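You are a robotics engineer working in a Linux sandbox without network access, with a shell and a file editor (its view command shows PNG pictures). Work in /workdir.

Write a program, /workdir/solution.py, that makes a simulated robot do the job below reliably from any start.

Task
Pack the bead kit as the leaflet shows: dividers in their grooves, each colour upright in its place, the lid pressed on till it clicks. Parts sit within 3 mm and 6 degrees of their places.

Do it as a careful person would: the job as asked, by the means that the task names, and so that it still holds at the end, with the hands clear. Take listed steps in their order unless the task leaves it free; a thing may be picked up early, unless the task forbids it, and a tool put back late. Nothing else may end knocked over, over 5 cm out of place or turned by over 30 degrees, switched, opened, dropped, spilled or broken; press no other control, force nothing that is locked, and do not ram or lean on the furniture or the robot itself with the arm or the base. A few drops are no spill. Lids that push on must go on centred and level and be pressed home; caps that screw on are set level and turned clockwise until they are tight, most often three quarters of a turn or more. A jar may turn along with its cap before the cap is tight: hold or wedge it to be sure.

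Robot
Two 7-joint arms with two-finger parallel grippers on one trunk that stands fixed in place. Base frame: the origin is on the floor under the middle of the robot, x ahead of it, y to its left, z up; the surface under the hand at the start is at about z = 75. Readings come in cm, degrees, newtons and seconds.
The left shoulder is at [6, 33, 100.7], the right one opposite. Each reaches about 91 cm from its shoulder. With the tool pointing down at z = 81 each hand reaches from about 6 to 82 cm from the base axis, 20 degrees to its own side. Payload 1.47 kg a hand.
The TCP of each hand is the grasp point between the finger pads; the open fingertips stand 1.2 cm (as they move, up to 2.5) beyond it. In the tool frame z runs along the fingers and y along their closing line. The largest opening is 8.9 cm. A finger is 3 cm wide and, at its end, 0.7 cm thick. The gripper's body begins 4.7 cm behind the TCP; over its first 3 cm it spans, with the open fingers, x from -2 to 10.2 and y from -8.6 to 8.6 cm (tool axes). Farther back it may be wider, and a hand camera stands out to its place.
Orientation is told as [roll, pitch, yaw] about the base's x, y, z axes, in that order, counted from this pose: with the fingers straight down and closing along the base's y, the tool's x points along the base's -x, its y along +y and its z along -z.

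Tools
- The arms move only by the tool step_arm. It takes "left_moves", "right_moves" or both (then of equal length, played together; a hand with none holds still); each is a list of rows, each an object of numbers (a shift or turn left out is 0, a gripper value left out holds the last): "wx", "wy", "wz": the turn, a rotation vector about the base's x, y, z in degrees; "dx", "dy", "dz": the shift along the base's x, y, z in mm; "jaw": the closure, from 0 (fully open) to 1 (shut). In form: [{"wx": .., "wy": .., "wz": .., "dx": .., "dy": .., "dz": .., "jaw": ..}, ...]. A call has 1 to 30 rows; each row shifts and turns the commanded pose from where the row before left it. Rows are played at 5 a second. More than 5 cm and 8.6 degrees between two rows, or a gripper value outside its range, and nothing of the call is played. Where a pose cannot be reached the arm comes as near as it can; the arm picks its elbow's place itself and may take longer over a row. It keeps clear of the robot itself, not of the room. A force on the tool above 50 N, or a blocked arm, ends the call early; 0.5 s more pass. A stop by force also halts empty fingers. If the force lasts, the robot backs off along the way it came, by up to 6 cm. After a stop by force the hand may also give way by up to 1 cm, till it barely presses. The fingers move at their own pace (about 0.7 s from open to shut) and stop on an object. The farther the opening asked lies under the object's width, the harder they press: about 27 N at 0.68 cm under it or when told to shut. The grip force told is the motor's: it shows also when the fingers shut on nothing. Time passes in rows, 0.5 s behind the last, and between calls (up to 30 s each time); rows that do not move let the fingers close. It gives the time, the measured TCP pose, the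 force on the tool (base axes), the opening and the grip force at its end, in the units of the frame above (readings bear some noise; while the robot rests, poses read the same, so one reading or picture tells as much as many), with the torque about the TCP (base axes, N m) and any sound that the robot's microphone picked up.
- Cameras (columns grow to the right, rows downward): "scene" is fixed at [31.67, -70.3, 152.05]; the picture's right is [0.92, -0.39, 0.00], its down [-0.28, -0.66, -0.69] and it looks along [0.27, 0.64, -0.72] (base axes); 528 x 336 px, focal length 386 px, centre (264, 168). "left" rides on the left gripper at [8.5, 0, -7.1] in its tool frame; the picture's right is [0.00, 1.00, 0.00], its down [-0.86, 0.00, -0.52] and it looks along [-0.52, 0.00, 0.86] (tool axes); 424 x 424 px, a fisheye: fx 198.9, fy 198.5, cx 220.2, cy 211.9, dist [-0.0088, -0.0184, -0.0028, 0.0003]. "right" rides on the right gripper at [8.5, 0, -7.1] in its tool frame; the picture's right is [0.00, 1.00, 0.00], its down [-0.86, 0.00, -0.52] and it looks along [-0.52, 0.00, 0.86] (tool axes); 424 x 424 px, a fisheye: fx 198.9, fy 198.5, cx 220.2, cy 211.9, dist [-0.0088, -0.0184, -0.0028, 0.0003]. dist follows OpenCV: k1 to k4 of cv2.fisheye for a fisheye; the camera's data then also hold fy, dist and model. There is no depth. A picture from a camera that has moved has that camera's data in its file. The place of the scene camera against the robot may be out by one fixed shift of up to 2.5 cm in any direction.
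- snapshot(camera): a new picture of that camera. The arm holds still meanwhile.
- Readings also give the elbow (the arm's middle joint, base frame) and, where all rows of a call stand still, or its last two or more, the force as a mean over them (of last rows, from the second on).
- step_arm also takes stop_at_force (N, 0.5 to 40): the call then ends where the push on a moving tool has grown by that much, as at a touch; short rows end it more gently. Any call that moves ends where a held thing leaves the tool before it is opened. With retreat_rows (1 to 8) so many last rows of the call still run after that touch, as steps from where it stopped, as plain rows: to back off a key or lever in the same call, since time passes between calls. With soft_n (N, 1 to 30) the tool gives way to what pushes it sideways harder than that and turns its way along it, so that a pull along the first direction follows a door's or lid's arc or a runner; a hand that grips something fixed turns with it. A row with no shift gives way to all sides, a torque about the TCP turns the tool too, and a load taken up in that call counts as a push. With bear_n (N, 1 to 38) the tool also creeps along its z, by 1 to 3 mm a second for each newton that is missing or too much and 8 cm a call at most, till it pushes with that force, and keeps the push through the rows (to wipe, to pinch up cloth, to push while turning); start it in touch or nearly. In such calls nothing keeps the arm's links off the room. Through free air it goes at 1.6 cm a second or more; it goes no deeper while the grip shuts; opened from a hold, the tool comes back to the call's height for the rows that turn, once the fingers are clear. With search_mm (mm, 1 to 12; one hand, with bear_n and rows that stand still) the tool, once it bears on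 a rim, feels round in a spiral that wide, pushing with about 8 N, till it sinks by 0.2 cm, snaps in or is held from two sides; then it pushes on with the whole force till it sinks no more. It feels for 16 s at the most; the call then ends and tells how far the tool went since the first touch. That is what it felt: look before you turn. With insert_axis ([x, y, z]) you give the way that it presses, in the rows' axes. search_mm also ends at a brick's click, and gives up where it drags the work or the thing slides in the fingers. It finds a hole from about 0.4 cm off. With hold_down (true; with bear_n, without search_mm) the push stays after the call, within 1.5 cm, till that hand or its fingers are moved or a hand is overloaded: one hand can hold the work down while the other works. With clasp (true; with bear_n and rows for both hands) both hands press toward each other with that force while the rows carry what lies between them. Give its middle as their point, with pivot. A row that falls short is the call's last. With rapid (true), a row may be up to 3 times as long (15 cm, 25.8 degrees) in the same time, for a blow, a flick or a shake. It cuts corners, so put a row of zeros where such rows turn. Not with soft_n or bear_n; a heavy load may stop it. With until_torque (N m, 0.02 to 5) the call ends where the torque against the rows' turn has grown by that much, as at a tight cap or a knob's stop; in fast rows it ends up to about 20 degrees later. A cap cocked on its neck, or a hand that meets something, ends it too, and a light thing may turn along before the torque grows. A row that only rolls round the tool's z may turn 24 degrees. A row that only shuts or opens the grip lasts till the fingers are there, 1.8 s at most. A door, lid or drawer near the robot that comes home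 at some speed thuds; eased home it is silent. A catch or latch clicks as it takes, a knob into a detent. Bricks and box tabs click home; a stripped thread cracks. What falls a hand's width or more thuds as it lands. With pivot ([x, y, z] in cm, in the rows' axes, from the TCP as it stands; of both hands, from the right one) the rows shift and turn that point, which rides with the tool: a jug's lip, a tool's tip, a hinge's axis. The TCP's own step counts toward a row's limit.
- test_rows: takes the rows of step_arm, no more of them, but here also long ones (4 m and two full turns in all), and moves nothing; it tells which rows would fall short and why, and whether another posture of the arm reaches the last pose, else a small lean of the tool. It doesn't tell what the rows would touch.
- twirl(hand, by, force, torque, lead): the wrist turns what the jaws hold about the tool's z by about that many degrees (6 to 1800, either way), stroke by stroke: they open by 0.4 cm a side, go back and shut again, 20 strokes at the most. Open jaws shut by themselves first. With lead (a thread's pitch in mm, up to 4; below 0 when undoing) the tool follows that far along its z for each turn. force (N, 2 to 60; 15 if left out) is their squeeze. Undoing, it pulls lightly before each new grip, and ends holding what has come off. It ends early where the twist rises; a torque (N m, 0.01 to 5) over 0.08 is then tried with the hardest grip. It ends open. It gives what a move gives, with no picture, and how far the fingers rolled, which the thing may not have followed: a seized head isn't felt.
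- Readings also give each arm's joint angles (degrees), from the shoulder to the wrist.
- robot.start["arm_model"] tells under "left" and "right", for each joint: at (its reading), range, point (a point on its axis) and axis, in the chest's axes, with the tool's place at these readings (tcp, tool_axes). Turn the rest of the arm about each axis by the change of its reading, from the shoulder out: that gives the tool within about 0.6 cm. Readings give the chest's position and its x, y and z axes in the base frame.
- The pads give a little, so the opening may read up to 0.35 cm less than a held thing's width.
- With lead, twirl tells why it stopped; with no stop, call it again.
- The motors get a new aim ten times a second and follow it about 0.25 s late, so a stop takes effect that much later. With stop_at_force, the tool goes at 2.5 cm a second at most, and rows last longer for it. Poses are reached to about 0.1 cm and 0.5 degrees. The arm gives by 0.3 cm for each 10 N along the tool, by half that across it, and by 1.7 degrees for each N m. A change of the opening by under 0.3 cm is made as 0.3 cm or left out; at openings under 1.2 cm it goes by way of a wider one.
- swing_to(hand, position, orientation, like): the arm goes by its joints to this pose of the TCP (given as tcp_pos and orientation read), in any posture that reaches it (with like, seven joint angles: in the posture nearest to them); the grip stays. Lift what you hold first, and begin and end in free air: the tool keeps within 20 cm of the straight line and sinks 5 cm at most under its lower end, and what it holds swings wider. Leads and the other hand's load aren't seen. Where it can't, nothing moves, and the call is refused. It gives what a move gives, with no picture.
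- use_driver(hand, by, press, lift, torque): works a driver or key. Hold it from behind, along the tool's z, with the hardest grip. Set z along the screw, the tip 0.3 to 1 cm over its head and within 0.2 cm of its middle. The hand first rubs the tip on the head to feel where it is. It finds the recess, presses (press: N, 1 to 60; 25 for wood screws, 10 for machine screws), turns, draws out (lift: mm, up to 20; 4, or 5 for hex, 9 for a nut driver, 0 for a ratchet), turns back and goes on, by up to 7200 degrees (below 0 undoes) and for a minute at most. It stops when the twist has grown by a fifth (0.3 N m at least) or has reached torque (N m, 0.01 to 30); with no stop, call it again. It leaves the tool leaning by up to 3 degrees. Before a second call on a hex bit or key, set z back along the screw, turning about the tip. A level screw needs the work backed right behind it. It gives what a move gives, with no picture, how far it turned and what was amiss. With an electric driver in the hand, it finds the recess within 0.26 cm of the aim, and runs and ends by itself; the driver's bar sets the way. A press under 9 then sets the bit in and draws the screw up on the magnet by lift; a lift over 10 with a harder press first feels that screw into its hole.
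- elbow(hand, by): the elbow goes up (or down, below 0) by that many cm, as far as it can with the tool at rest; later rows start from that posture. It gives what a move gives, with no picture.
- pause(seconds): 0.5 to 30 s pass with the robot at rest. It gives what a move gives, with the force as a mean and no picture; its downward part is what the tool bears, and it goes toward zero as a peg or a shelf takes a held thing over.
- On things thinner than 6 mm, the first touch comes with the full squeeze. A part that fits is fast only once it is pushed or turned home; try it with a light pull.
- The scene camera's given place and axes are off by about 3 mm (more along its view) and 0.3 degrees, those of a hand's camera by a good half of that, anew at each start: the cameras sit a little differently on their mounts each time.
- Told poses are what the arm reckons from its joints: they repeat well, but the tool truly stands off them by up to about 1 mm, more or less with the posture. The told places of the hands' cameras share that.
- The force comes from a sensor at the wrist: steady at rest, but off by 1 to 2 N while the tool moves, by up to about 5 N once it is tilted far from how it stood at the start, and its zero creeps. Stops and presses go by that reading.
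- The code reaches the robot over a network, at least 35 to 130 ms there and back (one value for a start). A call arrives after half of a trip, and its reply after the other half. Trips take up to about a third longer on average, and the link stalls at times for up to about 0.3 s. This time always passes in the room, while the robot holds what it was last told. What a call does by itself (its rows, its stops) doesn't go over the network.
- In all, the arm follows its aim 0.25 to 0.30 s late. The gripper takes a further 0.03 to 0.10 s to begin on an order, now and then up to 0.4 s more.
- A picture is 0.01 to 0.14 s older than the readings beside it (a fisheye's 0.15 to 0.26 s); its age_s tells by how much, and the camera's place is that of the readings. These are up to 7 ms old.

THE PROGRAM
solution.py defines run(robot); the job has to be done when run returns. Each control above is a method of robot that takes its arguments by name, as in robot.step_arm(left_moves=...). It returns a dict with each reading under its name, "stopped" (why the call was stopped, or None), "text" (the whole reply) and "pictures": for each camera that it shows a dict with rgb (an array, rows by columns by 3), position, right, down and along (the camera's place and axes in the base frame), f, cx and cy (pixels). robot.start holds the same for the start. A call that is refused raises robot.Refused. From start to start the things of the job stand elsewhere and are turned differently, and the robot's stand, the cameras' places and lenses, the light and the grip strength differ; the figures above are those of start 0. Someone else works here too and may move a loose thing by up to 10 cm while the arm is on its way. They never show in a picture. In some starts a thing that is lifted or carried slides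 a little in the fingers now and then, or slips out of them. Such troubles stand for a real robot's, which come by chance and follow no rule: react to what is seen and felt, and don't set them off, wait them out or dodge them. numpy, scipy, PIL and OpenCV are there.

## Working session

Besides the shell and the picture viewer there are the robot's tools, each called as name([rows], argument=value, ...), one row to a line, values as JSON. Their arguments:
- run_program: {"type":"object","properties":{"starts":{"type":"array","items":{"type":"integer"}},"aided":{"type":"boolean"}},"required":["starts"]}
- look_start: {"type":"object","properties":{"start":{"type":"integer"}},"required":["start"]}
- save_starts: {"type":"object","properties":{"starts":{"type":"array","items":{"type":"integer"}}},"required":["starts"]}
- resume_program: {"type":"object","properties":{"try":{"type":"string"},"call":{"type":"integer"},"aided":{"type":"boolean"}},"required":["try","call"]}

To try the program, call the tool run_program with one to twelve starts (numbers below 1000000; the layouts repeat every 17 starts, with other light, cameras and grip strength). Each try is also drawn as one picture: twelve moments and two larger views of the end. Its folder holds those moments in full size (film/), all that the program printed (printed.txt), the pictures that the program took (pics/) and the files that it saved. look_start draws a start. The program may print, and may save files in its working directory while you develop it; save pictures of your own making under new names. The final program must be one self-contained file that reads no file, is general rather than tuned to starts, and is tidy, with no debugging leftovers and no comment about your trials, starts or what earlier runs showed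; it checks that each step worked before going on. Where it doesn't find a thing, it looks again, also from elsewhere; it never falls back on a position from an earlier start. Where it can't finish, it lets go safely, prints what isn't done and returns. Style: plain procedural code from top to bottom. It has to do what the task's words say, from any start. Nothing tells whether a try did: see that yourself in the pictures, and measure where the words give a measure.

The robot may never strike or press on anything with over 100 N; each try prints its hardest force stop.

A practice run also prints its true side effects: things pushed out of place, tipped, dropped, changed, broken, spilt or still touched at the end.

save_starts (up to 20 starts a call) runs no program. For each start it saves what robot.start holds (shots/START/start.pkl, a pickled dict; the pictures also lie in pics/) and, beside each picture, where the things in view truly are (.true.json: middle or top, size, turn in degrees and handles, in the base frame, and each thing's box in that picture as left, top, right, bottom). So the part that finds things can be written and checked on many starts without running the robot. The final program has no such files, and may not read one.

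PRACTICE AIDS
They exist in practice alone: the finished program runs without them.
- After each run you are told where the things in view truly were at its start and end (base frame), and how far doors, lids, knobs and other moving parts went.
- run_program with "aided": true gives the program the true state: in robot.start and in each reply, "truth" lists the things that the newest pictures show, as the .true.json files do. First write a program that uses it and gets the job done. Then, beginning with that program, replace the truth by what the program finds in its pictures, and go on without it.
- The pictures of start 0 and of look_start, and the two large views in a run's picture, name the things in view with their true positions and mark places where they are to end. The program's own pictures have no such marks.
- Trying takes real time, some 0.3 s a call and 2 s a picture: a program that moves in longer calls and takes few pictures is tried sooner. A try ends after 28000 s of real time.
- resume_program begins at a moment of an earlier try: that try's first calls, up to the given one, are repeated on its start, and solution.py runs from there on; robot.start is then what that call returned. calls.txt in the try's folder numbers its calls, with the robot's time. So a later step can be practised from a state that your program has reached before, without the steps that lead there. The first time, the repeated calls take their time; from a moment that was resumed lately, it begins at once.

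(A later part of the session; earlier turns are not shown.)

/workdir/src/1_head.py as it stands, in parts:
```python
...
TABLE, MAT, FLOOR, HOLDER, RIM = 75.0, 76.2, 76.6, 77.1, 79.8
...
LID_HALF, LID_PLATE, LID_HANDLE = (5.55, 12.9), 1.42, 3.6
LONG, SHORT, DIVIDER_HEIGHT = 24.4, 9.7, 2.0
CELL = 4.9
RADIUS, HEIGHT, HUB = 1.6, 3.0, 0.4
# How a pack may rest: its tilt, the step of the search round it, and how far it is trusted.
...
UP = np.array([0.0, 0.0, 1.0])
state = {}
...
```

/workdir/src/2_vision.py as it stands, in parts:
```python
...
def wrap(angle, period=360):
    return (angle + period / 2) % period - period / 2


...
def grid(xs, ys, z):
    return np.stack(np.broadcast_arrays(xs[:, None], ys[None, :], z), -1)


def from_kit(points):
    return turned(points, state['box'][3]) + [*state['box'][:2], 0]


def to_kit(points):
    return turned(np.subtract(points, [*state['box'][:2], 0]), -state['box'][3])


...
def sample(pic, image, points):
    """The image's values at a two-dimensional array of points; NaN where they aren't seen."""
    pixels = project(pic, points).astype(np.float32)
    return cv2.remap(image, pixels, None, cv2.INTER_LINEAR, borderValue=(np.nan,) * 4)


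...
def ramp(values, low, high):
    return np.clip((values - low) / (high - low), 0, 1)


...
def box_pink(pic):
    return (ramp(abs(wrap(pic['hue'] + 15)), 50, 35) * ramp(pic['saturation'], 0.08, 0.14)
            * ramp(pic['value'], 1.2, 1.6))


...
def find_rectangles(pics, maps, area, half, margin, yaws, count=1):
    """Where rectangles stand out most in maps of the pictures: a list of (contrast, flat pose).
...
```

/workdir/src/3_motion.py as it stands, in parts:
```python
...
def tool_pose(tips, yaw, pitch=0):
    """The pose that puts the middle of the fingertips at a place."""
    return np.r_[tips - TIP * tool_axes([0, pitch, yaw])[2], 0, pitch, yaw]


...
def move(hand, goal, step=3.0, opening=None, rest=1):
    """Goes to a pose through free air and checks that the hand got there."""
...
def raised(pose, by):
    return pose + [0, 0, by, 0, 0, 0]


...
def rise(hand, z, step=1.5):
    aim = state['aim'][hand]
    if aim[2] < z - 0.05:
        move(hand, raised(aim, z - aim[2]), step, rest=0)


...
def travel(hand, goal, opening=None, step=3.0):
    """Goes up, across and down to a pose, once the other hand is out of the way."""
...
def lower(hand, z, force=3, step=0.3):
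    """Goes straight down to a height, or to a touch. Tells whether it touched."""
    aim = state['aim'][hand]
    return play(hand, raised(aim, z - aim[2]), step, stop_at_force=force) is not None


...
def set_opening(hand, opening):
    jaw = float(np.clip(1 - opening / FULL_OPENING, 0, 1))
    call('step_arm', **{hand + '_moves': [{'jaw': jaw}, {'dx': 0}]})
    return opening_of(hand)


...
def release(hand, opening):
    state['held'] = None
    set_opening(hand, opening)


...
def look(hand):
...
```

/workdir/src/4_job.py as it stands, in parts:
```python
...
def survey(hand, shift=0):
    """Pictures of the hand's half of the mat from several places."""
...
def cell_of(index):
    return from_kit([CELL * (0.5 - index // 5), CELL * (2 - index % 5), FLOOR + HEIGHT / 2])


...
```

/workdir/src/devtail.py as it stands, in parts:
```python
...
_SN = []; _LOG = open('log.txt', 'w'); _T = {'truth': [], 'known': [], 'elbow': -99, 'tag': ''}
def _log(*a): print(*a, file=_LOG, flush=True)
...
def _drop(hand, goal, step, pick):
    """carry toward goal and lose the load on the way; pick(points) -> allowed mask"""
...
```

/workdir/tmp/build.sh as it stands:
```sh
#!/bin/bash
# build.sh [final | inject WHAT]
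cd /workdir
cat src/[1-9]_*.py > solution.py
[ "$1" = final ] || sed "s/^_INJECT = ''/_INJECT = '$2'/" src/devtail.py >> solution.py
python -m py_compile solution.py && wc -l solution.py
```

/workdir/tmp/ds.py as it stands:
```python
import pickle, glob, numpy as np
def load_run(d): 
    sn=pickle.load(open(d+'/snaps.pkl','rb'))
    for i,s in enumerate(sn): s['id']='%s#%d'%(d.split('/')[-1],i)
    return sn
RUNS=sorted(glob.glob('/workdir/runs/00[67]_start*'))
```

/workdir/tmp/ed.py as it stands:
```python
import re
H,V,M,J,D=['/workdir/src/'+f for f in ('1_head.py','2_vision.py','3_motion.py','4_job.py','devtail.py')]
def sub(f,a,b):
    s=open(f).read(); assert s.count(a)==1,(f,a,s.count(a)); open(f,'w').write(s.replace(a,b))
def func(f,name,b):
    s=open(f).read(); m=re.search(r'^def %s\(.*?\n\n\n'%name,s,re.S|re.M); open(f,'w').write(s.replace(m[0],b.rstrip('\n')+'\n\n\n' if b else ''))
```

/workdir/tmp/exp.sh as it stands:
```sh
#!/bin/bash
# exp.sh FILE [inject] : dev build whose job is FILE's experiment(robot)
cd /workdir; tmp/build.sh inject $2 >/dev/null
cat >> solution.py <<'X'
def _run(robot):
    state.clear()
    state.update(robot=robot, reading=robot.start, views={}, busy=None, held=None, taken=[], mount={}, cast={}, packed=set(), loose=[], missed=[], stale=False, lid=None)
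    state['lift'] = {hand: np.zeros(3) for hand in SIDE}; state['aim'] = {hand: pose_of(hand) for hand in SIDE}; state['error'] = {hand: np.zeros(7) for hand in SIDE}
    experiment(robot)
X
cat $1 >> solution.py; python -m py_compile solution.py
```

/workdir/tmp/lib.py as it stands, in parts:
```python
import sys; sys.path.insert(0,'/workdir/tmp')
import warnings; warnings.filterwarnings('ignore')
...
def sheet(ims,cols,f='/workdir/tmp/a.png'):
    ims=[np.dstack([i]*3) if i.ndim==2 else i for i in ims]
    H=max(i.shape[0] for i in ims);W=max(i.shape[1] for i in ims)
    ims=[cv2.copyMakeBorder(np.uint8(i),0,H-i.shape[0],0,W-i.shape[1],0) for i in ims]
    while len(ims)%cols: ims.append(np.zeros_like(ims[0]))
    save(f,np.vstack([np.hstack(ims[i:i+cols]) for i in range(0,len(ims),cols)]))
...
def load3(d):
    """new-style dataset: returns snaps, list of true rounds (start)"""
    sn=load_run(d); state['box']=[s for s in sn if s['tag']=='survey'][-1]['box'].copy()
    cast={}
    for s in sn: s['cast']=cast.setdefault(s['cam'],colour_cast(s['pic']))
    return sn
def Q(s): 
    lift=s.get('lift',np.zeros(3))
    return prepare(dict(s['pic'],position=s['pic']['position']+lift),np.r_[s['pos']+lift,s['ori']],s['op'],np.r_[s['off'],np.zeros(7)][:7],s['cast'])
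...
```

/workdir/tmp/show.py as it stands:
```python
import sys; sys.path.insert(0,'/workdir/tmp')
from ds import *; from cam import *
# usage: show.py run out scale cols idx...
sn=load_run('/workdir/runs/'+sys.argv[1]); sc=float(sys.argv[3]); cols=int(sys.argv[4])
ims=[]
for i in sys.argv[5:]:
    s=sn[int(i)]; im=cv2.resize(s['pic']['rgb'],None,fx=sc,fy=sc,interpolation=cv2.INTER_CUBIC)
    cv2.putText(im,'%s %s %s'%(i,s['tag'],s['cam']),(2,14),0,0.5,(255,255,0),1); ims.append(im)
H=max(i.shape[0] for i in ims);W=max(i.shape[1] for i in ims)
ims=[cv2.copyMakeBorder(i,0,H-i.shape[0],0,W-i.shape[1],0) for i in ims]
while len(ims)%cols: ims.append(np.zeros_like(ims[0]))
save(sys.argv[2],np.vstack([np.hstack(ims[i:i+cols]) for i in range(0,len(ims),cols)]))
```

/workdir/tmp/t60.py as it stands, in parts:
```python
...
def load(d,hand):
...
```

```bash
cd /workdir; ls runs/039_start73 runs/039_start73/film; python - <<'EOF'
import json,glob
for f in sorted(glob.glob('/workdir/shots/0/pics/*scene*.true.json'))[:1]:
    d=json.load(open(f)); print(type(d), [ (k) for k in d] if isinstance(d,dict) else len(d))
    T=d if isinstance(d,list) else list(d.values())[0]
    for t in T[:3]+T[-3:]: print(t)
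EOF
```

```text
runs/039_start73:
calls.txt
film
film.png
log.txt
pics
printed.txt
snaps.pkl
solution.py

runs/039_start73/film:
00_0s.png
01_38s.png
02_66s.png
03_106s.png
04_148s.png
05_207s.png
06_260s.png
07_378s.png
08_520s.png
09_675s.png
10_748s.png
11_833s.png
<class 'dict'> ['time_s', 'things']Traceback (most recent call last):
  File "<stdin>", line 5, in <module>
TypeError: 'float' object is not subscriptable
```

View /workdir/runs/039_start73/film.png

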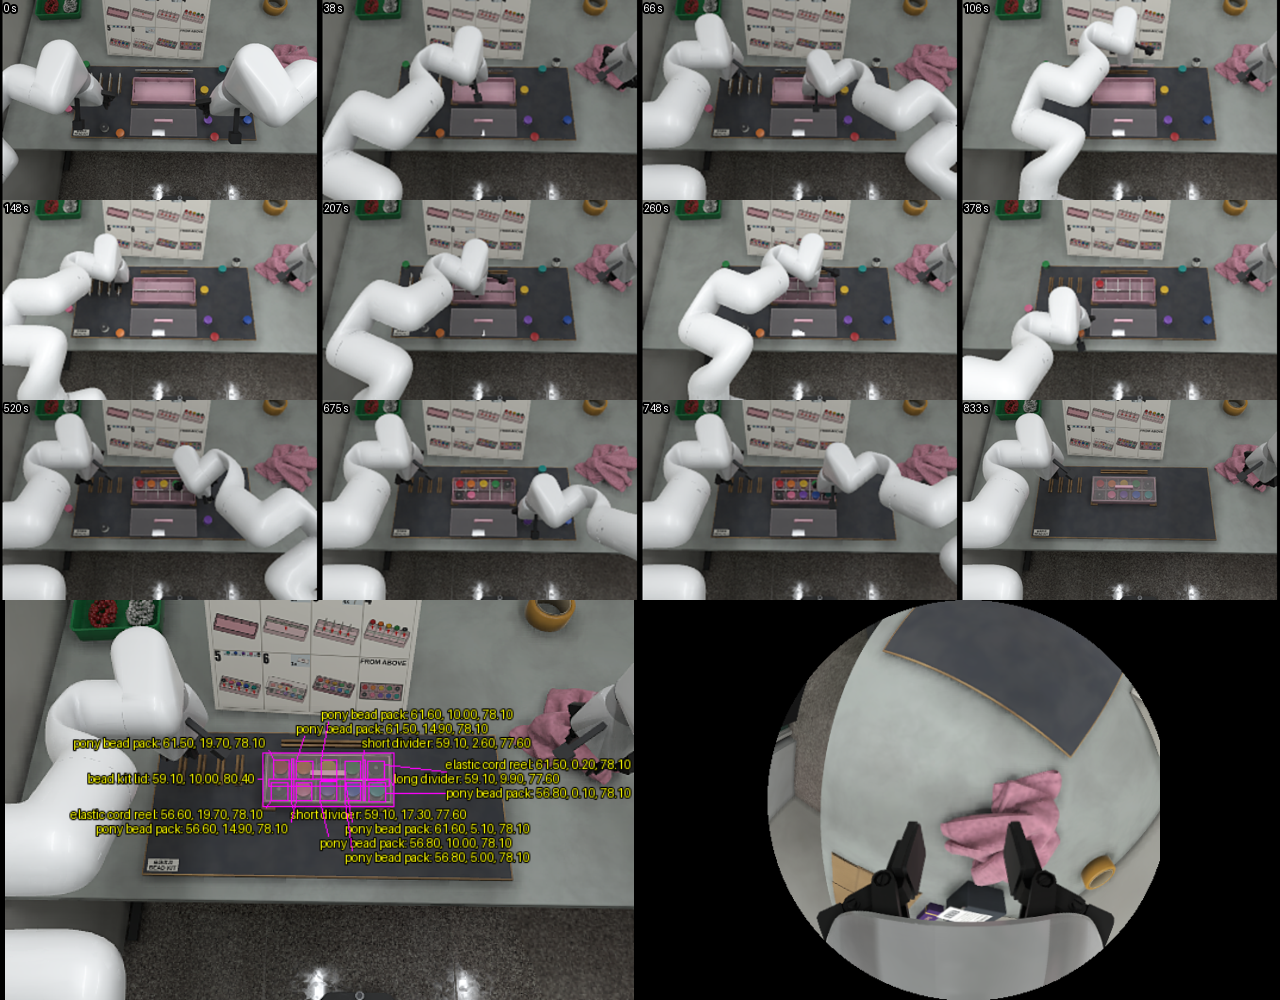

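```bash
cd /workdir; cat > tmp/p3.py <<'EOF'
import sys; sys.path.insert(0,'/workdir/tmp')
from ed import *
sub(H,"CELL = 4.9\n","CELL, ROW = 4.9, 5.0\n")
sub(J,"from_kit([CELL * (0.5 - index // 5),","from_kit([ROW * (0.5 - index // 5),")
EOF
python tmp/p3.py; python - <<'EOF'
import pickle
s=pickle.load(open('/workdir/runs/039_start73/snaps.pkl','rb'))
print([t for t in s[-1]['truth'] if 'lid' in t['name']])
EOF
grep -A28 ">> put_lid" runs/039_start73/log.txt | cut -c1-150; tail -32 runs/039_start73/calls.txt | cut -c1-90 | head -14; cat tmp/e5.py
```

```text
[{'name': 'bead kit lid', 'centre': [45.8, 10.0, 78.0], 'size': [25.8, 11.1, 3.6], 'yaw': -90.0, 'tilt': 0, 'foot_top_z': [76.2, 79.8]}]
>> put_lid ()
  = find_lid ((pic7, pic8, pic9, pic10, pic11, pic16, pic17, pic18, pic19, pic20)) -> [45.78 10.11 77.62  0.  ] (0.85)
   796 l [45.74, 10.1, 90.15] [0.0, -0.2, 89.7] F [0.5, 0.4, -0.6] op 4.0 ey 30.11 j3 18.1 j7 -59.5   
  snap 95 left
  = fit_outline  -> ([45.8  10.   77.62 -0.02], 1.00) 
   798 l [45.74, 10.03, 84.88] [-0.1, -0.1, 89.7] F [0.4, 0.1, -0.3] op 4.0 ey 29.51 j3 17.9 j7 -57.5   
   799 l [45.72, 10.02, 84.12] [-0.1, -0.1, 89.7] F [0.4, 0.2, -0.5] op 4.0 ey 29.41 j3 17.8 j7 -57.1   
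  snap 96 left
  = fit_outline  -> ([45.8   9.99 77.62 -0.08], 1.00) 
   800 l [45.84, 10.02, 83.18] [-0.2, -0.1, 90.1] F [0.4, 0.3, -0.2] op 4.0 ey 29.21 j3 17.5 j7 -56.2   
   801 l [45.81, 9.95, 82.73] [-0.1, 0.4, 89.7] F [0.5, 0.2, -0.4] op 4.0 ey 29.19 j3 17.6 j7 -57.0   
   802 l [45.79, 10.03, 82.33] [-0.1, -0.1, 90.2] F [0.3, 0.4, -0.3] op 4.0 ey 29.09 j3 17.3 j7 -55.8   
   804 l [45.78, 10.04, 80.55] [0.0, -0.1, 90.2] F [0.4, 0.2, -0.3] op 4.0 ey 28.89 j3 16.9 j7 -54.9   
   805 l [45.77, 10.05, 80.56] [0.0, -0.1, 90.1] F [0.1, 0.5, -0.2] op 1.18 ey 28.89 j3 16.9 j7 -54.9   
   807 l [45.79, 10.04, 86.0] [0.3, -0.1, 90.1] F [0.3, 0.5, -1.6] op 1.18 ey 29.6 j3 18.1 j7 -57.8   
   810 l [58.94, 10.14, 85.93] [0.0, -0.2, 90.1] F [0.3, 0.4, -1.5] op 1.18 ey 28.31 j3 14.4 j7 -61.1   
>> feel_in (left, [58.98 10.12 83.07  0.    0.   89.99], 1.60, 0.60)
   811 l [59.0, 10.1, 85.32] [0.0, -0.2, 90.1] F [0.2, 0.3, -1.6] op 1.18 ey 28.19 j3 14.3 j7 -61.0   
   812 l [58.99, 10.12, 84.9] [0.0, 0.4, 90.1] F [0.5, 0.1, -1.5] op 1.18 ey 28.29 j3 14.4 j7 -61.4   
   813 l [58.97, 10.11, 84.57] [0.0, -0.2, 90.1] F [0.3, 0.0, -1.3] op 1.18 ey 28.1 j3 14.2 j7 -60.9   
   815 l [58.98, 10.13, 83.1] [0.0, -0.2, 90.1] F [0.4, 0.0, -1.0] op 1.18 ey 28.0 j3 13.9 j7 -60.6  TOUCH 
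   816 l [58.98, 10.13, 83.1] [0.0, -0.2, 90.1] F [0.3, 0.3, -0.4] op 3.0 ey 28.0 j3 13.9 j7 -60.6   
>> press_lid (left)
   818 l [58.93, 10.13, 85.89] [0.1, -0.2, 89.6] F [0.4, 0.5, -0.6] op 3.0 ey 28.31 j3 14.6 j7 -61.5   
   819 l [58.95, 10.11, 85.89] [0.1, -0.2, 89.6] F [0.4, 0.3, -0.5] op 0.0 ey 28.31 j3 14.6 j7 -61.5   
   821 l [58.98, 10.12, 84.77] [0.1, -0.2, 89.6] F [0.6, 0.0, 0.4] op 0.0 ey 28.2 j3 14.4 j7 -61.4  TOUCH 
   823 l [59.05, 10.07, 84.72] [-0.2, -0.1, 89.6] F [-3.1, 1.4, 12.0] op 0.0 ey 28.2 j3 14.4 j7 -61.3   
   826 l [59.1, 10.04, 84.71] [-0.3, -0.1, 89.5] F [-6.8, 3.3, 19.9] op 0.0 ey 28.2 j3 14.4 j7 -61.3   
   828 l [59.08, 9.99, 84.62] [-0.4, -0.1, 89.5] F [-8.6, 4.7, 24.5] op 0.0 ey 28.2 j3 14.4 j7 -61.2   ['heard: snap']
544 788.4 s step_arm
545 788.5 s snapshot
546 790.3 s step_arm
547 790.4 s snapshot
548 792.2 s step_arm
549 792.3 s snapshot
550 796.2 s step_arm
551 796.4 s snapshot
552 797.6 s step_arm
553 798.9 s step_arm
554 799.0 s snapshot
555 800.3 s step_arm
556 801.3 s step_arm
557 802.4 s step_arm
def experiment(robot):
    state['box'] = np.array([59, 4.9, RIM, 0]); state['busy'] = 'left'; set_opening('left', 0)
    for hand in SIDE: calibrate(hand)
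    state['racks'] = [(np.r_[from_kit([9.5, 0, 78.2]), 0], LONG)] + [(np.r_[from_kit([3, 18.5 + 4 * k, 78.2]), 90], SHORT) for k in range(4)]
    state['stale'] = True
    try: put_divider(4)
    except Setback as e: print('SETBACK', e)
    look(state['busy'])
```

```bash
cd /workdir; grep -h "fit_camera" runs/039_start73/log.txt; cat > tmp/e7.py <<'EOF'
def setup73():
    state['box'] = np.array([59, 10.1, RIM, 0]); state['busy'] = 'left'
    state['error'] = {'left': np.array([0.29,0.09,-0.23,0.05,-0.05,-0.01,0.43]), 'right': np.array([0.35,-0.08,-0.19,0.14,-0.18,-0.17,0.08])}
    state['racks'] = [(np.r_[from_kit([9.5, 0, 78.2]), 0], LONG)] + [(np.r_[from_kit([3, 18.5 + 4 * k, 78.2]), 90], SHORT) for k in range(4)]
    state['packed'] = set(range(10))
def true_lid(hand):
    look(hand); return [t for t in _SN[-1]['truth'] if 'lid' in t['name']][0]
def experiment(robot):
    setup73(); hand = 'left'
    travel(hand, np.r_[from_kit([-10, 0, 92]), 0, 0, 90], opening=3.4)
    for x in (-9.5, -8, -6.5, -5, -3.5, -2, -0.8):
        t = true_lid(hand); a = np.radians(t['tilt'])
        top = np.array(t['centre']) + 1.8 * np.array([-np.sin(a), 0, np.cos(a)])
        goal = tool_pose(top - 1.4 * UP, wrap(t['yaw'], 180) % 180)
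        travel(hand, raised(goal, 4), opening=3.4); lower(hand, goal[2], 3); set_opening(hand, 0)
        state['held'] = np.zeros(3); state['width'] = 1.2
        rise(hand, 88, 1.0); move(hand, np.r_[from_kit([-13.2, 0, 88]), 0, 0, 90], 1.5); lower(hand, 79.5, 2); release(hand, 3.4); rise(hand, 86)
        t = true_lid(hand); _log('## back on mat', t)
        goal = tool_pose(np.array(t['centre']) + 0.2 * UP, 90); travel(hand, raised(goal, 3)); lower(hand, goal[2], 3); set_opening(hand, 0)
        rise(hand, 86, 1.0); state['width'] = 1.2
        try: _drop(hand, np.r_[from_kit([0, 0, 86]), 0, 0, 90], 1.5, lambda P: abs(to_kit(P)[:, 0] - x) < 0.1)
        except Setback: pass
        survey(hand); _T['tag'] = 'close'
        t = true_lid(hand); _log('## LID', x, to_kit(t['centre']), t['yaw'], t['tilt'])
        for dy, z in ((0, 92), (0, 88)):
            travel(hand, np.r_[np.add(t['centre'][:2], [0, dy]), z, 0, 0, 90], opening=3.4); look(hand)
        _T['tag'] = 'other'
EOF
tmp/exp.sh tmp/e7.py
```

```text
  = fit_camera ((pic4, pic5, pic6)) -> ([ 0.29  0.09 -0.23  0.05 -0.05 -0.01  0.43], 1.00) 
  = fit_camera ((pic13, pic14, pic15)) -> ([ 0.35 -0.08 -0.19  0.14 -0.18 -0.17  0.08], 1.00) 
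```

resume_program(try="039_start73", call=549, aided=true)

```text
start 73: the program ran to its end; ended at 1163 s after 236 calls; force stops 0; side effects: none; picture: runs/040_start73/film.png
truly, at the start (base frame, cm): long divider middle [68.5, 10.0, 77.2], turned -90.0 degrees; short divider middle [62.0, 28.5, 77.2], turned 0.0 degrees; short divider middle [62.0, 32.5, 77.2], turned 0.0 degrees; short divider middle [62.0, 36.5, 77.2], turned 0.0 degrees; short divider middle [62.0, 40.5, 77.2], turned 0.0 degrees; pony bead pack middle [39.8, -9.3, 77.7], turned 61.0 degrees; pony bead pack middle [40.8, 26.4, 77.7], turned -139.0 degrees; pony bead pack middle [59.3, -6.4, 77.7], turned 155.0 degrees; pony bead pack middle [70.6, 43.2, 77.7], turned 104.0 degrees; elastic cord reel middle [73.2, -20.9, 77.0], turned 116.0 degrees; elastic cord reel middle [43.1, 32.8, 77.7], turned -32.0 degrees; pony bead pack middle [51.0, 48.0, 76.5], turned 117.0 degrees; pony bead pack middle [46.5, -7.2, 77.7], turned 134.0 degrees; pony bead pack middle [46.7, -22.4, 77.7], turned 165.0 degrees; pony bead pack middle [69.1, -14.4, 77.7], turned 38.0 degrees; bead kit lid middle [45.8, 10.0, 78.0], turned -90.0 degrees
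truly, at the end (base frame, cm): long divider middle [59.0, 9.9, 77.6], turned -90.0 degrees; short divider middle [59.0, 17.3, 77.6], turned 0.0 degrees; short divider middle [59.0, 12.4, 77.6], turned 0.0 degrees; short divider middle [59.0, 7.5, 77.6], turned 0.0 degrees; short divider middle [59.0, 2.6, 77.6], turned 0.0 degrees; pony bead pack middle [61.4, 19.7, 78.1], turned 80.0 degrees; pony bead pack middle [61.3, 14.9, 78.1], turned -159.0 degrees; pony bead pack middle [61.5, 10.0, 78.1], turned 155.0 degrees; pony bead pack middle [61.5, 5.1, 78.1], turned 64.0 degrees; elastic cord reel middle [61.4, 0.2, 78.1], turned 46.0 degrees; elastic cord reel middle [56.4, 19.7, 78.1], turned -61.0 degrees; pony bead pack middle [56.5, 14.9, 78.1], turned 68.0 degrees; pony bead pack middle [56.7, 10.0, 78.1], turned 134.0 degrees; pony bead pack middle [56.7, 5.0, 78.1], turned -174.0 degrees; pony bead pack middle [56.7, 0.2, 78.1], turned 57.0 degrees; bead kit lid middle [58.5, 10.0, 81.0], turned -89.0 degrees
elbow 25.7 time 1163 pics 70 lift 0.00 0.00
```

```bash
cd /workdir; grep "## LID\|## back\|SETBACK" runs/040_start73/log.txt | cut -c1-130; python - <<'EOF'
import pickle
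s=pickle.load(open('/workdir/runs/040_start73/snaps.pkl','rb'))
print([i for i,x in enumerate(s) if x['tag']=='close'])
EOF
python tmp/show.py 040_start73 tmp/a.png 0.75 4 2 9 22 29 42 49 62 69
```

```text
## back on mat {'name': 'bead kit lid', 'centre': [45.8, 10.1, 78.0], 'size': [25.8, 11.1, 3.6], 'yaw': -90.0, 'tilt': 0, 'foot_to
## LID -9.5 [-9.9 -0.1 79.7] -90.0 19
## back on mat {'name': 'bead kit lid', 'centre': [45.7, 10.1, 78.0], 'size': [25.8, 11.1, 3.6], 'yaw': -90.0, 'tilt': 0, 'foot_to
## LID -8 [-7.8 -0.2 79.7] -90.0 19
## back on mat {'name': 'bead kit lid', 'centre': [45.8, 10.1, 78.0], 'size': [25.8, 11.1, 3.6], 'yaw': -90.0, 'tilt': 0, 'foot_to
## LID -6.5 [-7.3 -0.2 79.7] -90.0 19
## back on mat {'name': 'bead kit lid', 'centre': [45.7, 10.1, 78.0], 'size': [25.8, 11.1, 3.6], 'yaw': -90.0, 'tilt': 0, 'foot_to
## LID -5 [-7.1 -0.1 79.8] -90.0 20
## back on mat {'name': 'bead kit lid', 'centre': [45.8, 10.1, 78.0], 'size': [25.8, 11.1, 3.6], 'yaw': -90.0, 'tilt': 0, 'foot_to
## LID -3.5 [-3.8 -0.2 80.7] -89.0 10
## back on mat {'name': 'bead kit lid', 'centre': [45.7, 10.1, 78.0], 'size': [25.8, 11.1, 3.6], 'yaw': -90.0, 'tilt': 0, 'foot_to
## LID -2 [-2.  -0.2 80.8] -89.0 8
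## back on mat {'name': 'bead kit lid', 'centre': [45.7, 10.1, 78.0], 'size': [25.8, 11.1, 3.6], 'yaw': -90.0, 'tilt': 0, 'foot_to
## LID -0.8 [-0.5 -0.1 81. ] -89.0 7
[7, 8, 9, 17, 18, 19, 27, 28, 29, 37, 38, 39, 47, 48, 49, 57, 58, 59, 67, 68, 69]
```

View /workdir/tmp/a.png

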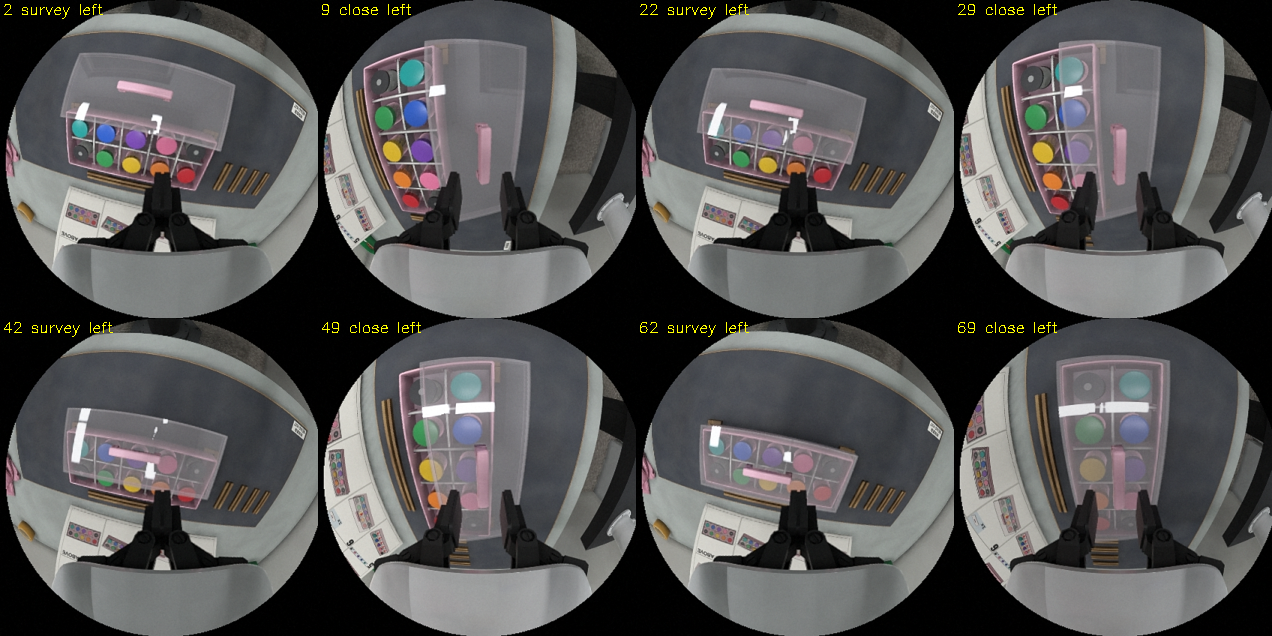

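```bash
cd /workdir/tmp; cat > t65.py <<'EOF'
from lib import *
np.set_printoptions(suppress=True, linewidth=200, precision=2)
sn=load3('/workdir/runs/040_start73')
def find_handle(pics):
    maps=[box_pink(pic)*ramp(pic['value'],2.0,2.6) for pic in pics]
    res=[]
    for z in np.arange(MAT+LID_HANDLE, RIM+3.6, 0.5):
        area=from_kit(grid(np.arange(-22,12,0.25),np.arange(-16,16,0.25),z))
        res+=find_rectangles(pics,maps,area,(0.6,3.3),1.6,np.arange(-30,31,5),2)
    return sorted(res,key=lambda r:-r[0])
ims=[]
for k in range(7):
    S=sn[10*k+2:10*k+7]; pics=[Q(s) for s in S]
    t=[t for t in sn[10*k+7]['truth'] if 'lid' in t['name']][0]; a=np.radians(t['tilt']); top=np.array(t['centre'])+1.8*np.array([-np.sin(a),0,np.cos(a)])
    R=find_handle(pics); other=[r for r in R if np.linalg.norm(r[1][:2]-top[:2])>3][0]
    print(k,top,'%.2f'%R[0][0],R[0][1]-np.r_[top,0],'other %.2f'%other[0],to_kit(other[1][:3]))
    for i in (8,9):
        p=Q(sn[10*k+i]); v=sample(p,np.dstack([p['hue'],p['saturation'],p['value']]),top[None,None])[0,0]
        r=find_rectangles([p],[box_pink(p)*ramp(p['value'],2.0,2.6)],R[0][1][:3]+grid(*[np.arange(-6,6,0.1)]*2,0),(0.6,3.3),1.6,np.arange(-30,31,2))[0]
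        print('      close',v,'%.2f'%r[0],r[1]-np.r_[top,0])
    ims.append(np.nan_to_num(box_pink(pics[0])*ramp(pics[0]['value'],2.0,2.6))[::2,::2]*255)
sheet(ims,4)
EOF
python t65.py
```

```text
0 [48.51 10.   81.4 ] 0.88 [ 0.24 -0.15 -0.6   0.  ] other 0.46 [ 2.25  7.25 79.8 ]
      close [349.96   0.19   2.43] 0.79 [ 0.04  0.05 -0.6   0.  ]
      close [348.28   0.2    2.13] 0.40 [ 0.14 -0.15 -0.6   0.  ]
1 [50.61  9.9  81.4 ] 0.85 [ 0.14  0.2  -0.1   0.  ] other 0.46 [ 2.25  7.25 79.8 ]
      close [348.88   0.2    2.53] 0.84 [ 0.04 -0.1  -0.1   0.  ]
      close [350.29   0.19   2.26] 0.48 [ 0.04 -0.3  -0.1   0.  ]
2 [51.11  9.9  81.4 ] 0.83 [ 0.14  0.2  -0.1   0.  ] other 0.46 [ 2.25  7.25 79.8 ]
      close [348.99   0.2    2.54] 0.87 [ 0.14 -0.1  -0.1   0.  ]
      close [346.61   0.2    2.17] 0.42 [ 0.14 -0.3  -0.1   0.  ]
3 [51.28 10.   81.49] 0.83 [ 0.22 -0.15 -0.69  0.  ] other 0.46 [ 2.25  7.25 79.8 ]
      close [348.75   0.2    2.54] 0.88 [ 0.12  0.05 -0.69  0.  ]
      close [348.12   0.21   2.21] 0.47 [ 0.12 -0.15 -0.69  0.  ]
4 [54.89  9.9  82.47] 0.85 [ 0.11  0.2  -0.17  0.  ] other 0.54 [ 2.25  7.25 79.8 ]
      close [350.07   0.19   2.58] 0.82 [ 0.11  0.2  -0.17  0.  ]
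      close [347.44   0.21   2.18] 0.40 [ 0.11 -0.3  -0.17  0.  ]
5 [56.75  9.9  82.58] 0.92 [ 0.   -0.05 -0.28  0.  ] other 0.47 [ 2.25  7.25 79.8 ]
      close [348.64   0.19   2.63] 0.93 [ 0.    0.35 -0.28  0.  ]
      close [350.46   0.19   2.22] 0.53 [ 0.   -0.15 -0.28  0.  ]
6 [58.28 10.   82.79] 0.87 [ 0.22 -0.15 -0.49  0.  ] other 0.50 [ 2.25  7.25 79.8 ]
      close [347.65   0.2    2.64] 0.83 [ 0.02  0.25 -0.49  0.  ]
      close [349.77   0.21   2.24] 0.51 [ 0.02 -0.25 -0.49  0.  ]
```

```bash
cd /workdir; for f in runs/0{23,27,37,39}_*/log.txt; do grep "heard: snap" $f | head -1 | sed 's/.*F \[[^,]*, [^,]*, \([^]]*\)\].*/\1/' | tr '\n' ' '; done; echo; cd tmp; cat > t66.py <<'EOF'
from lib import *
np.set_printoptions(suppress=True, linewidth=200, precision=2)
def hmap(pic): return box_pink(pic)*ramp(pic['value'],1.8,2.3)*ramp(pic['saturation'],0.42,0.33)
def find_handle(pics):
    maps=[hmap(pic) for pic in pics]; res=[]
    for z in np.arange(MAT+LID_HANDLE, RIM+3.6, 0.5):
        area=from_kit(grid(np.arange(-22,12,0.25),np.arange(-16,16,0.25),z))
        res+=find_rectangles(pics,maps,area,(0.6,3.3),1.6,np.arange(-30,31,5),2)
    return sorted(res,key=lambda r:-r[0])
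def test(name,S,t):
    pics=[Q(s) for s in S]; a=np.radians(t['tilt']); top=np.array(t['centre'])+1.8*np.array([-np.sin(a),0,np.cos(a)])
    R=find_handle(pics); other=[r for r in R if np.linalg.norm(r[1][:2]-top[:2])>3][0]; own=[r for r in R if np.linalg.norm(r[1][:2]-top[:2])<3][0]
    v=np.nanmedian([sample(p,np.dstack([p['saturation'],p['value']]),top[None,None])[0,0] for p in pics],0)
    print(name,v,'%.2f'%own[0],own[1]-np.r_[top,0],'other %.2f'%other[0],to_kit(other[1][:3]))
sn=load3('/workdir/runs/040_start73')
for k in range(7): test(k,sn[10*k+2:10*k+7],[t for t in sn[10*k+7]['truth'] if 'lid' in t['name']][0])
for d in sorted(glob.glob('/workdir/runs/03[79]_*')):
    sn=load3(d); S=[s for s in sn if s['tag']=='survey']
    for part in (S[-10:-5],S[-5:]):
        state['box']=part[0]['box']; T=[t for s in part for t in s['truth'] if 'lid' in t['name']]
        try: test(d[-11:]+part[0]['cam'][0]+str(len(S)),part,T[0])
        except IndexError: print(d,'none')
EOF
python t66.py
```

```text
32.6 32.1 20.3 19.7 31.0 33.5 19.1 27.3 30.3 26.9 32.2 21.1 26.4 25.1 19.2 19.5 32.6 25.9 31.6 31.6 19.7 26.6 19.4 20.2 19.7 25.5 31.9 26.7 32.0 24.5 
0 [0.16 3.19] 0.96 [ 0.24 -0.15 -0.6   0.  ] other 0.42 [ 4.75  5.25 79.8 ]
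1 [0.15 3.16] 0.91 [ 0.14 -0.3  -0.6   0.  ] other 0.41 [ 4.75  5.25 79.8 ]
2 [0.14 3.12] 0.88 [ 0.14 -0.05 -0.6   0.  ] other 0.41 [ 4.75  5.25 79.8 ]
3 [0.14 3.16] 0.89 [ 0.22 -0.15 -0.69  0.  ] other 0.41 [-2.5  5.  79.8]
4 [0.15 3.25] 0.84 [ 0.11  0.2  -0.17  0.  ] other 0.47 [-5.75 -3.25 80.3 ]
5 [0.17 3.29] 0.92 [ 0.   -0.05 -0.28  0.  ] other 0.42 [-1.5  3.5 79.8]
6 [0.16 3.41] 0.90 [ 0.22 -0.15 -0.49  0.  ] other 0.38 [-3.5  6.5 79.8]
037_start58r20 [0.19 2.92] 0.96 [-0.08 -0.15  0.    0.  ] other 0.56 [ 4.5   4.25 79.8 ]
037_start58l20 [0.18 3.38] 0.91 [-0.08  0.35  0.    0.  ] other 0.65 [ 4.25 -6.5  79.8 ]
037_start62l54 [0.18 3.54] 0.89 [0.02 0.08 0.   0.  ] other 0.38 [-5.   9.  79.8]
037_start62r54 [0.22 2.62] 0.70 [ 0.02 -0.17  0.    5.  ] other 0.50 [11.25 -0.5  83.3 ]
037_start67r30 [0.2 3.2] 0.96 [-0.23 -0.11  0.    0.  ] other 0.38 [-5.   -0.25 79.8 ]
037_start67l30 [0.17 3.7 ] 0.93 [-0.23  0.14  0.    0.  ] other 0.43 [-5.  -5.  79.8]
037_start68r30 [0.16 3.06] 0.79 [ 0.06 -0.15  0.    0.  ] other 0.62 [ 4.75  9.   79.8 ]
037_start68l30 [0.2  3.28] 0.83 [ 0.06 -0.15  0.    0.  ] other 0.72 [ 4.5 -5.5 79.8]
037_start69l10 [0.17 3.18] 0.89 [-0.08  0.37  0.    0.  ] other 0.61 [ 4.5 -6.  79.8]
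037_start69r10 [0.13 2.79] 0.81 [-0.07  0.08  0.    0.  ] other 0.56 [ 4.5   4.25 79.8 ]
037_start70l10 [0.16 3.3 ] 0.85 [-0.04 -0.17  0.    0.  ] other 0.65 [ 4.5  -6.25 79.8 ]
037_start70r10 [0.17 2.97] 0.88 [-0.15 -0.03  0.    0.  ] other 0.57 [ 4.5  5.5 79.8]
037_start71l10 [0.19 3.28] 0.90 [-0.08  0.05  0.    0.  ] other 0.62 [ 4.5  9.  79.8]
037_start71r10 [0.19 3.06] 0.87 [-0.26 -0.09  0.    0.  ] other 0.61 [ 4.5  6.5 79.8]
037_start72l10 [0.19 3.46] 0.98 [-0.09  0.05  0.    0.  ] other 0.65 [ 4.5 -9.  79.8]
037_start72r10 [0.18 3.18] 0.95 [-0.15 -0.04  0.    0.  ] other 0.57 [ 4.5   5.25 79.8 ]
039_start25l20 [0.15 3.31] 0.91 [-0.09  0.12  0.    0.  ] other 0.49 [-5.   -5.25 79.8 ]
039_start25r20 [0.16 2.7 ] 0.85 [-0.09 -0.13  0.    0.  ] other 0.37 [-5.   2.  79.8]
039_start38r22 [0.17 3.12] 0.88 [-0.17 -0.16  0.    0.  ] other 0.35 [-5.25 -9.5  79.8 ]
039_start38l22 [0.16 2.67] 0.85 [-0.17  0.09  0.    0.  ] other 0.39 [ 4.5  9.5 79.8]
039_start58r20 [0.18 2.98] 0.93 [-0.07 -0.14  0.    0.  ] other 0.56 [ 4.75  6.5  79.8 ]
039_start58l20 [0.18 3.34] 0.86 [-0.07  0.11  0.    0.  ] other 0.62 [ 4.5  -4.25 79.8 ]
039_start62l22 [0.19 3.46] 0.95 [-0.06 -0.02  0.    0.  ] other 0.48 [-7.5  1.5 83.3]
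039_start62r22 [0.21 2.75] 0.81 [-0.06 -0.27  0.    0.  ] other 0.49 [11.25 -0.25 83.3 ]
039_start68r20 [0.15 3.01] 0.77 [ 0.2  -0.12  0.    0.  ] other 0.60 [ 4.75  9.   79.8 ]
039_start68l20 [0.19 3.23] 0.94 [-0.05  0.13  0.    0.  ] other 0.74 [ 4.25 -5.75 79.8 ]
039_start73l10 [0.16 3.47] 0.95 [-0.02  0.18  0.    0.  ] other 0.58 [ 4.5  9.  79.8]
039_start73r10 [0.17 2.84] 0.87 [ 0.02 -0.27  0.    0.  ] other 0.62 [ 4.5  6.  79.8]
```

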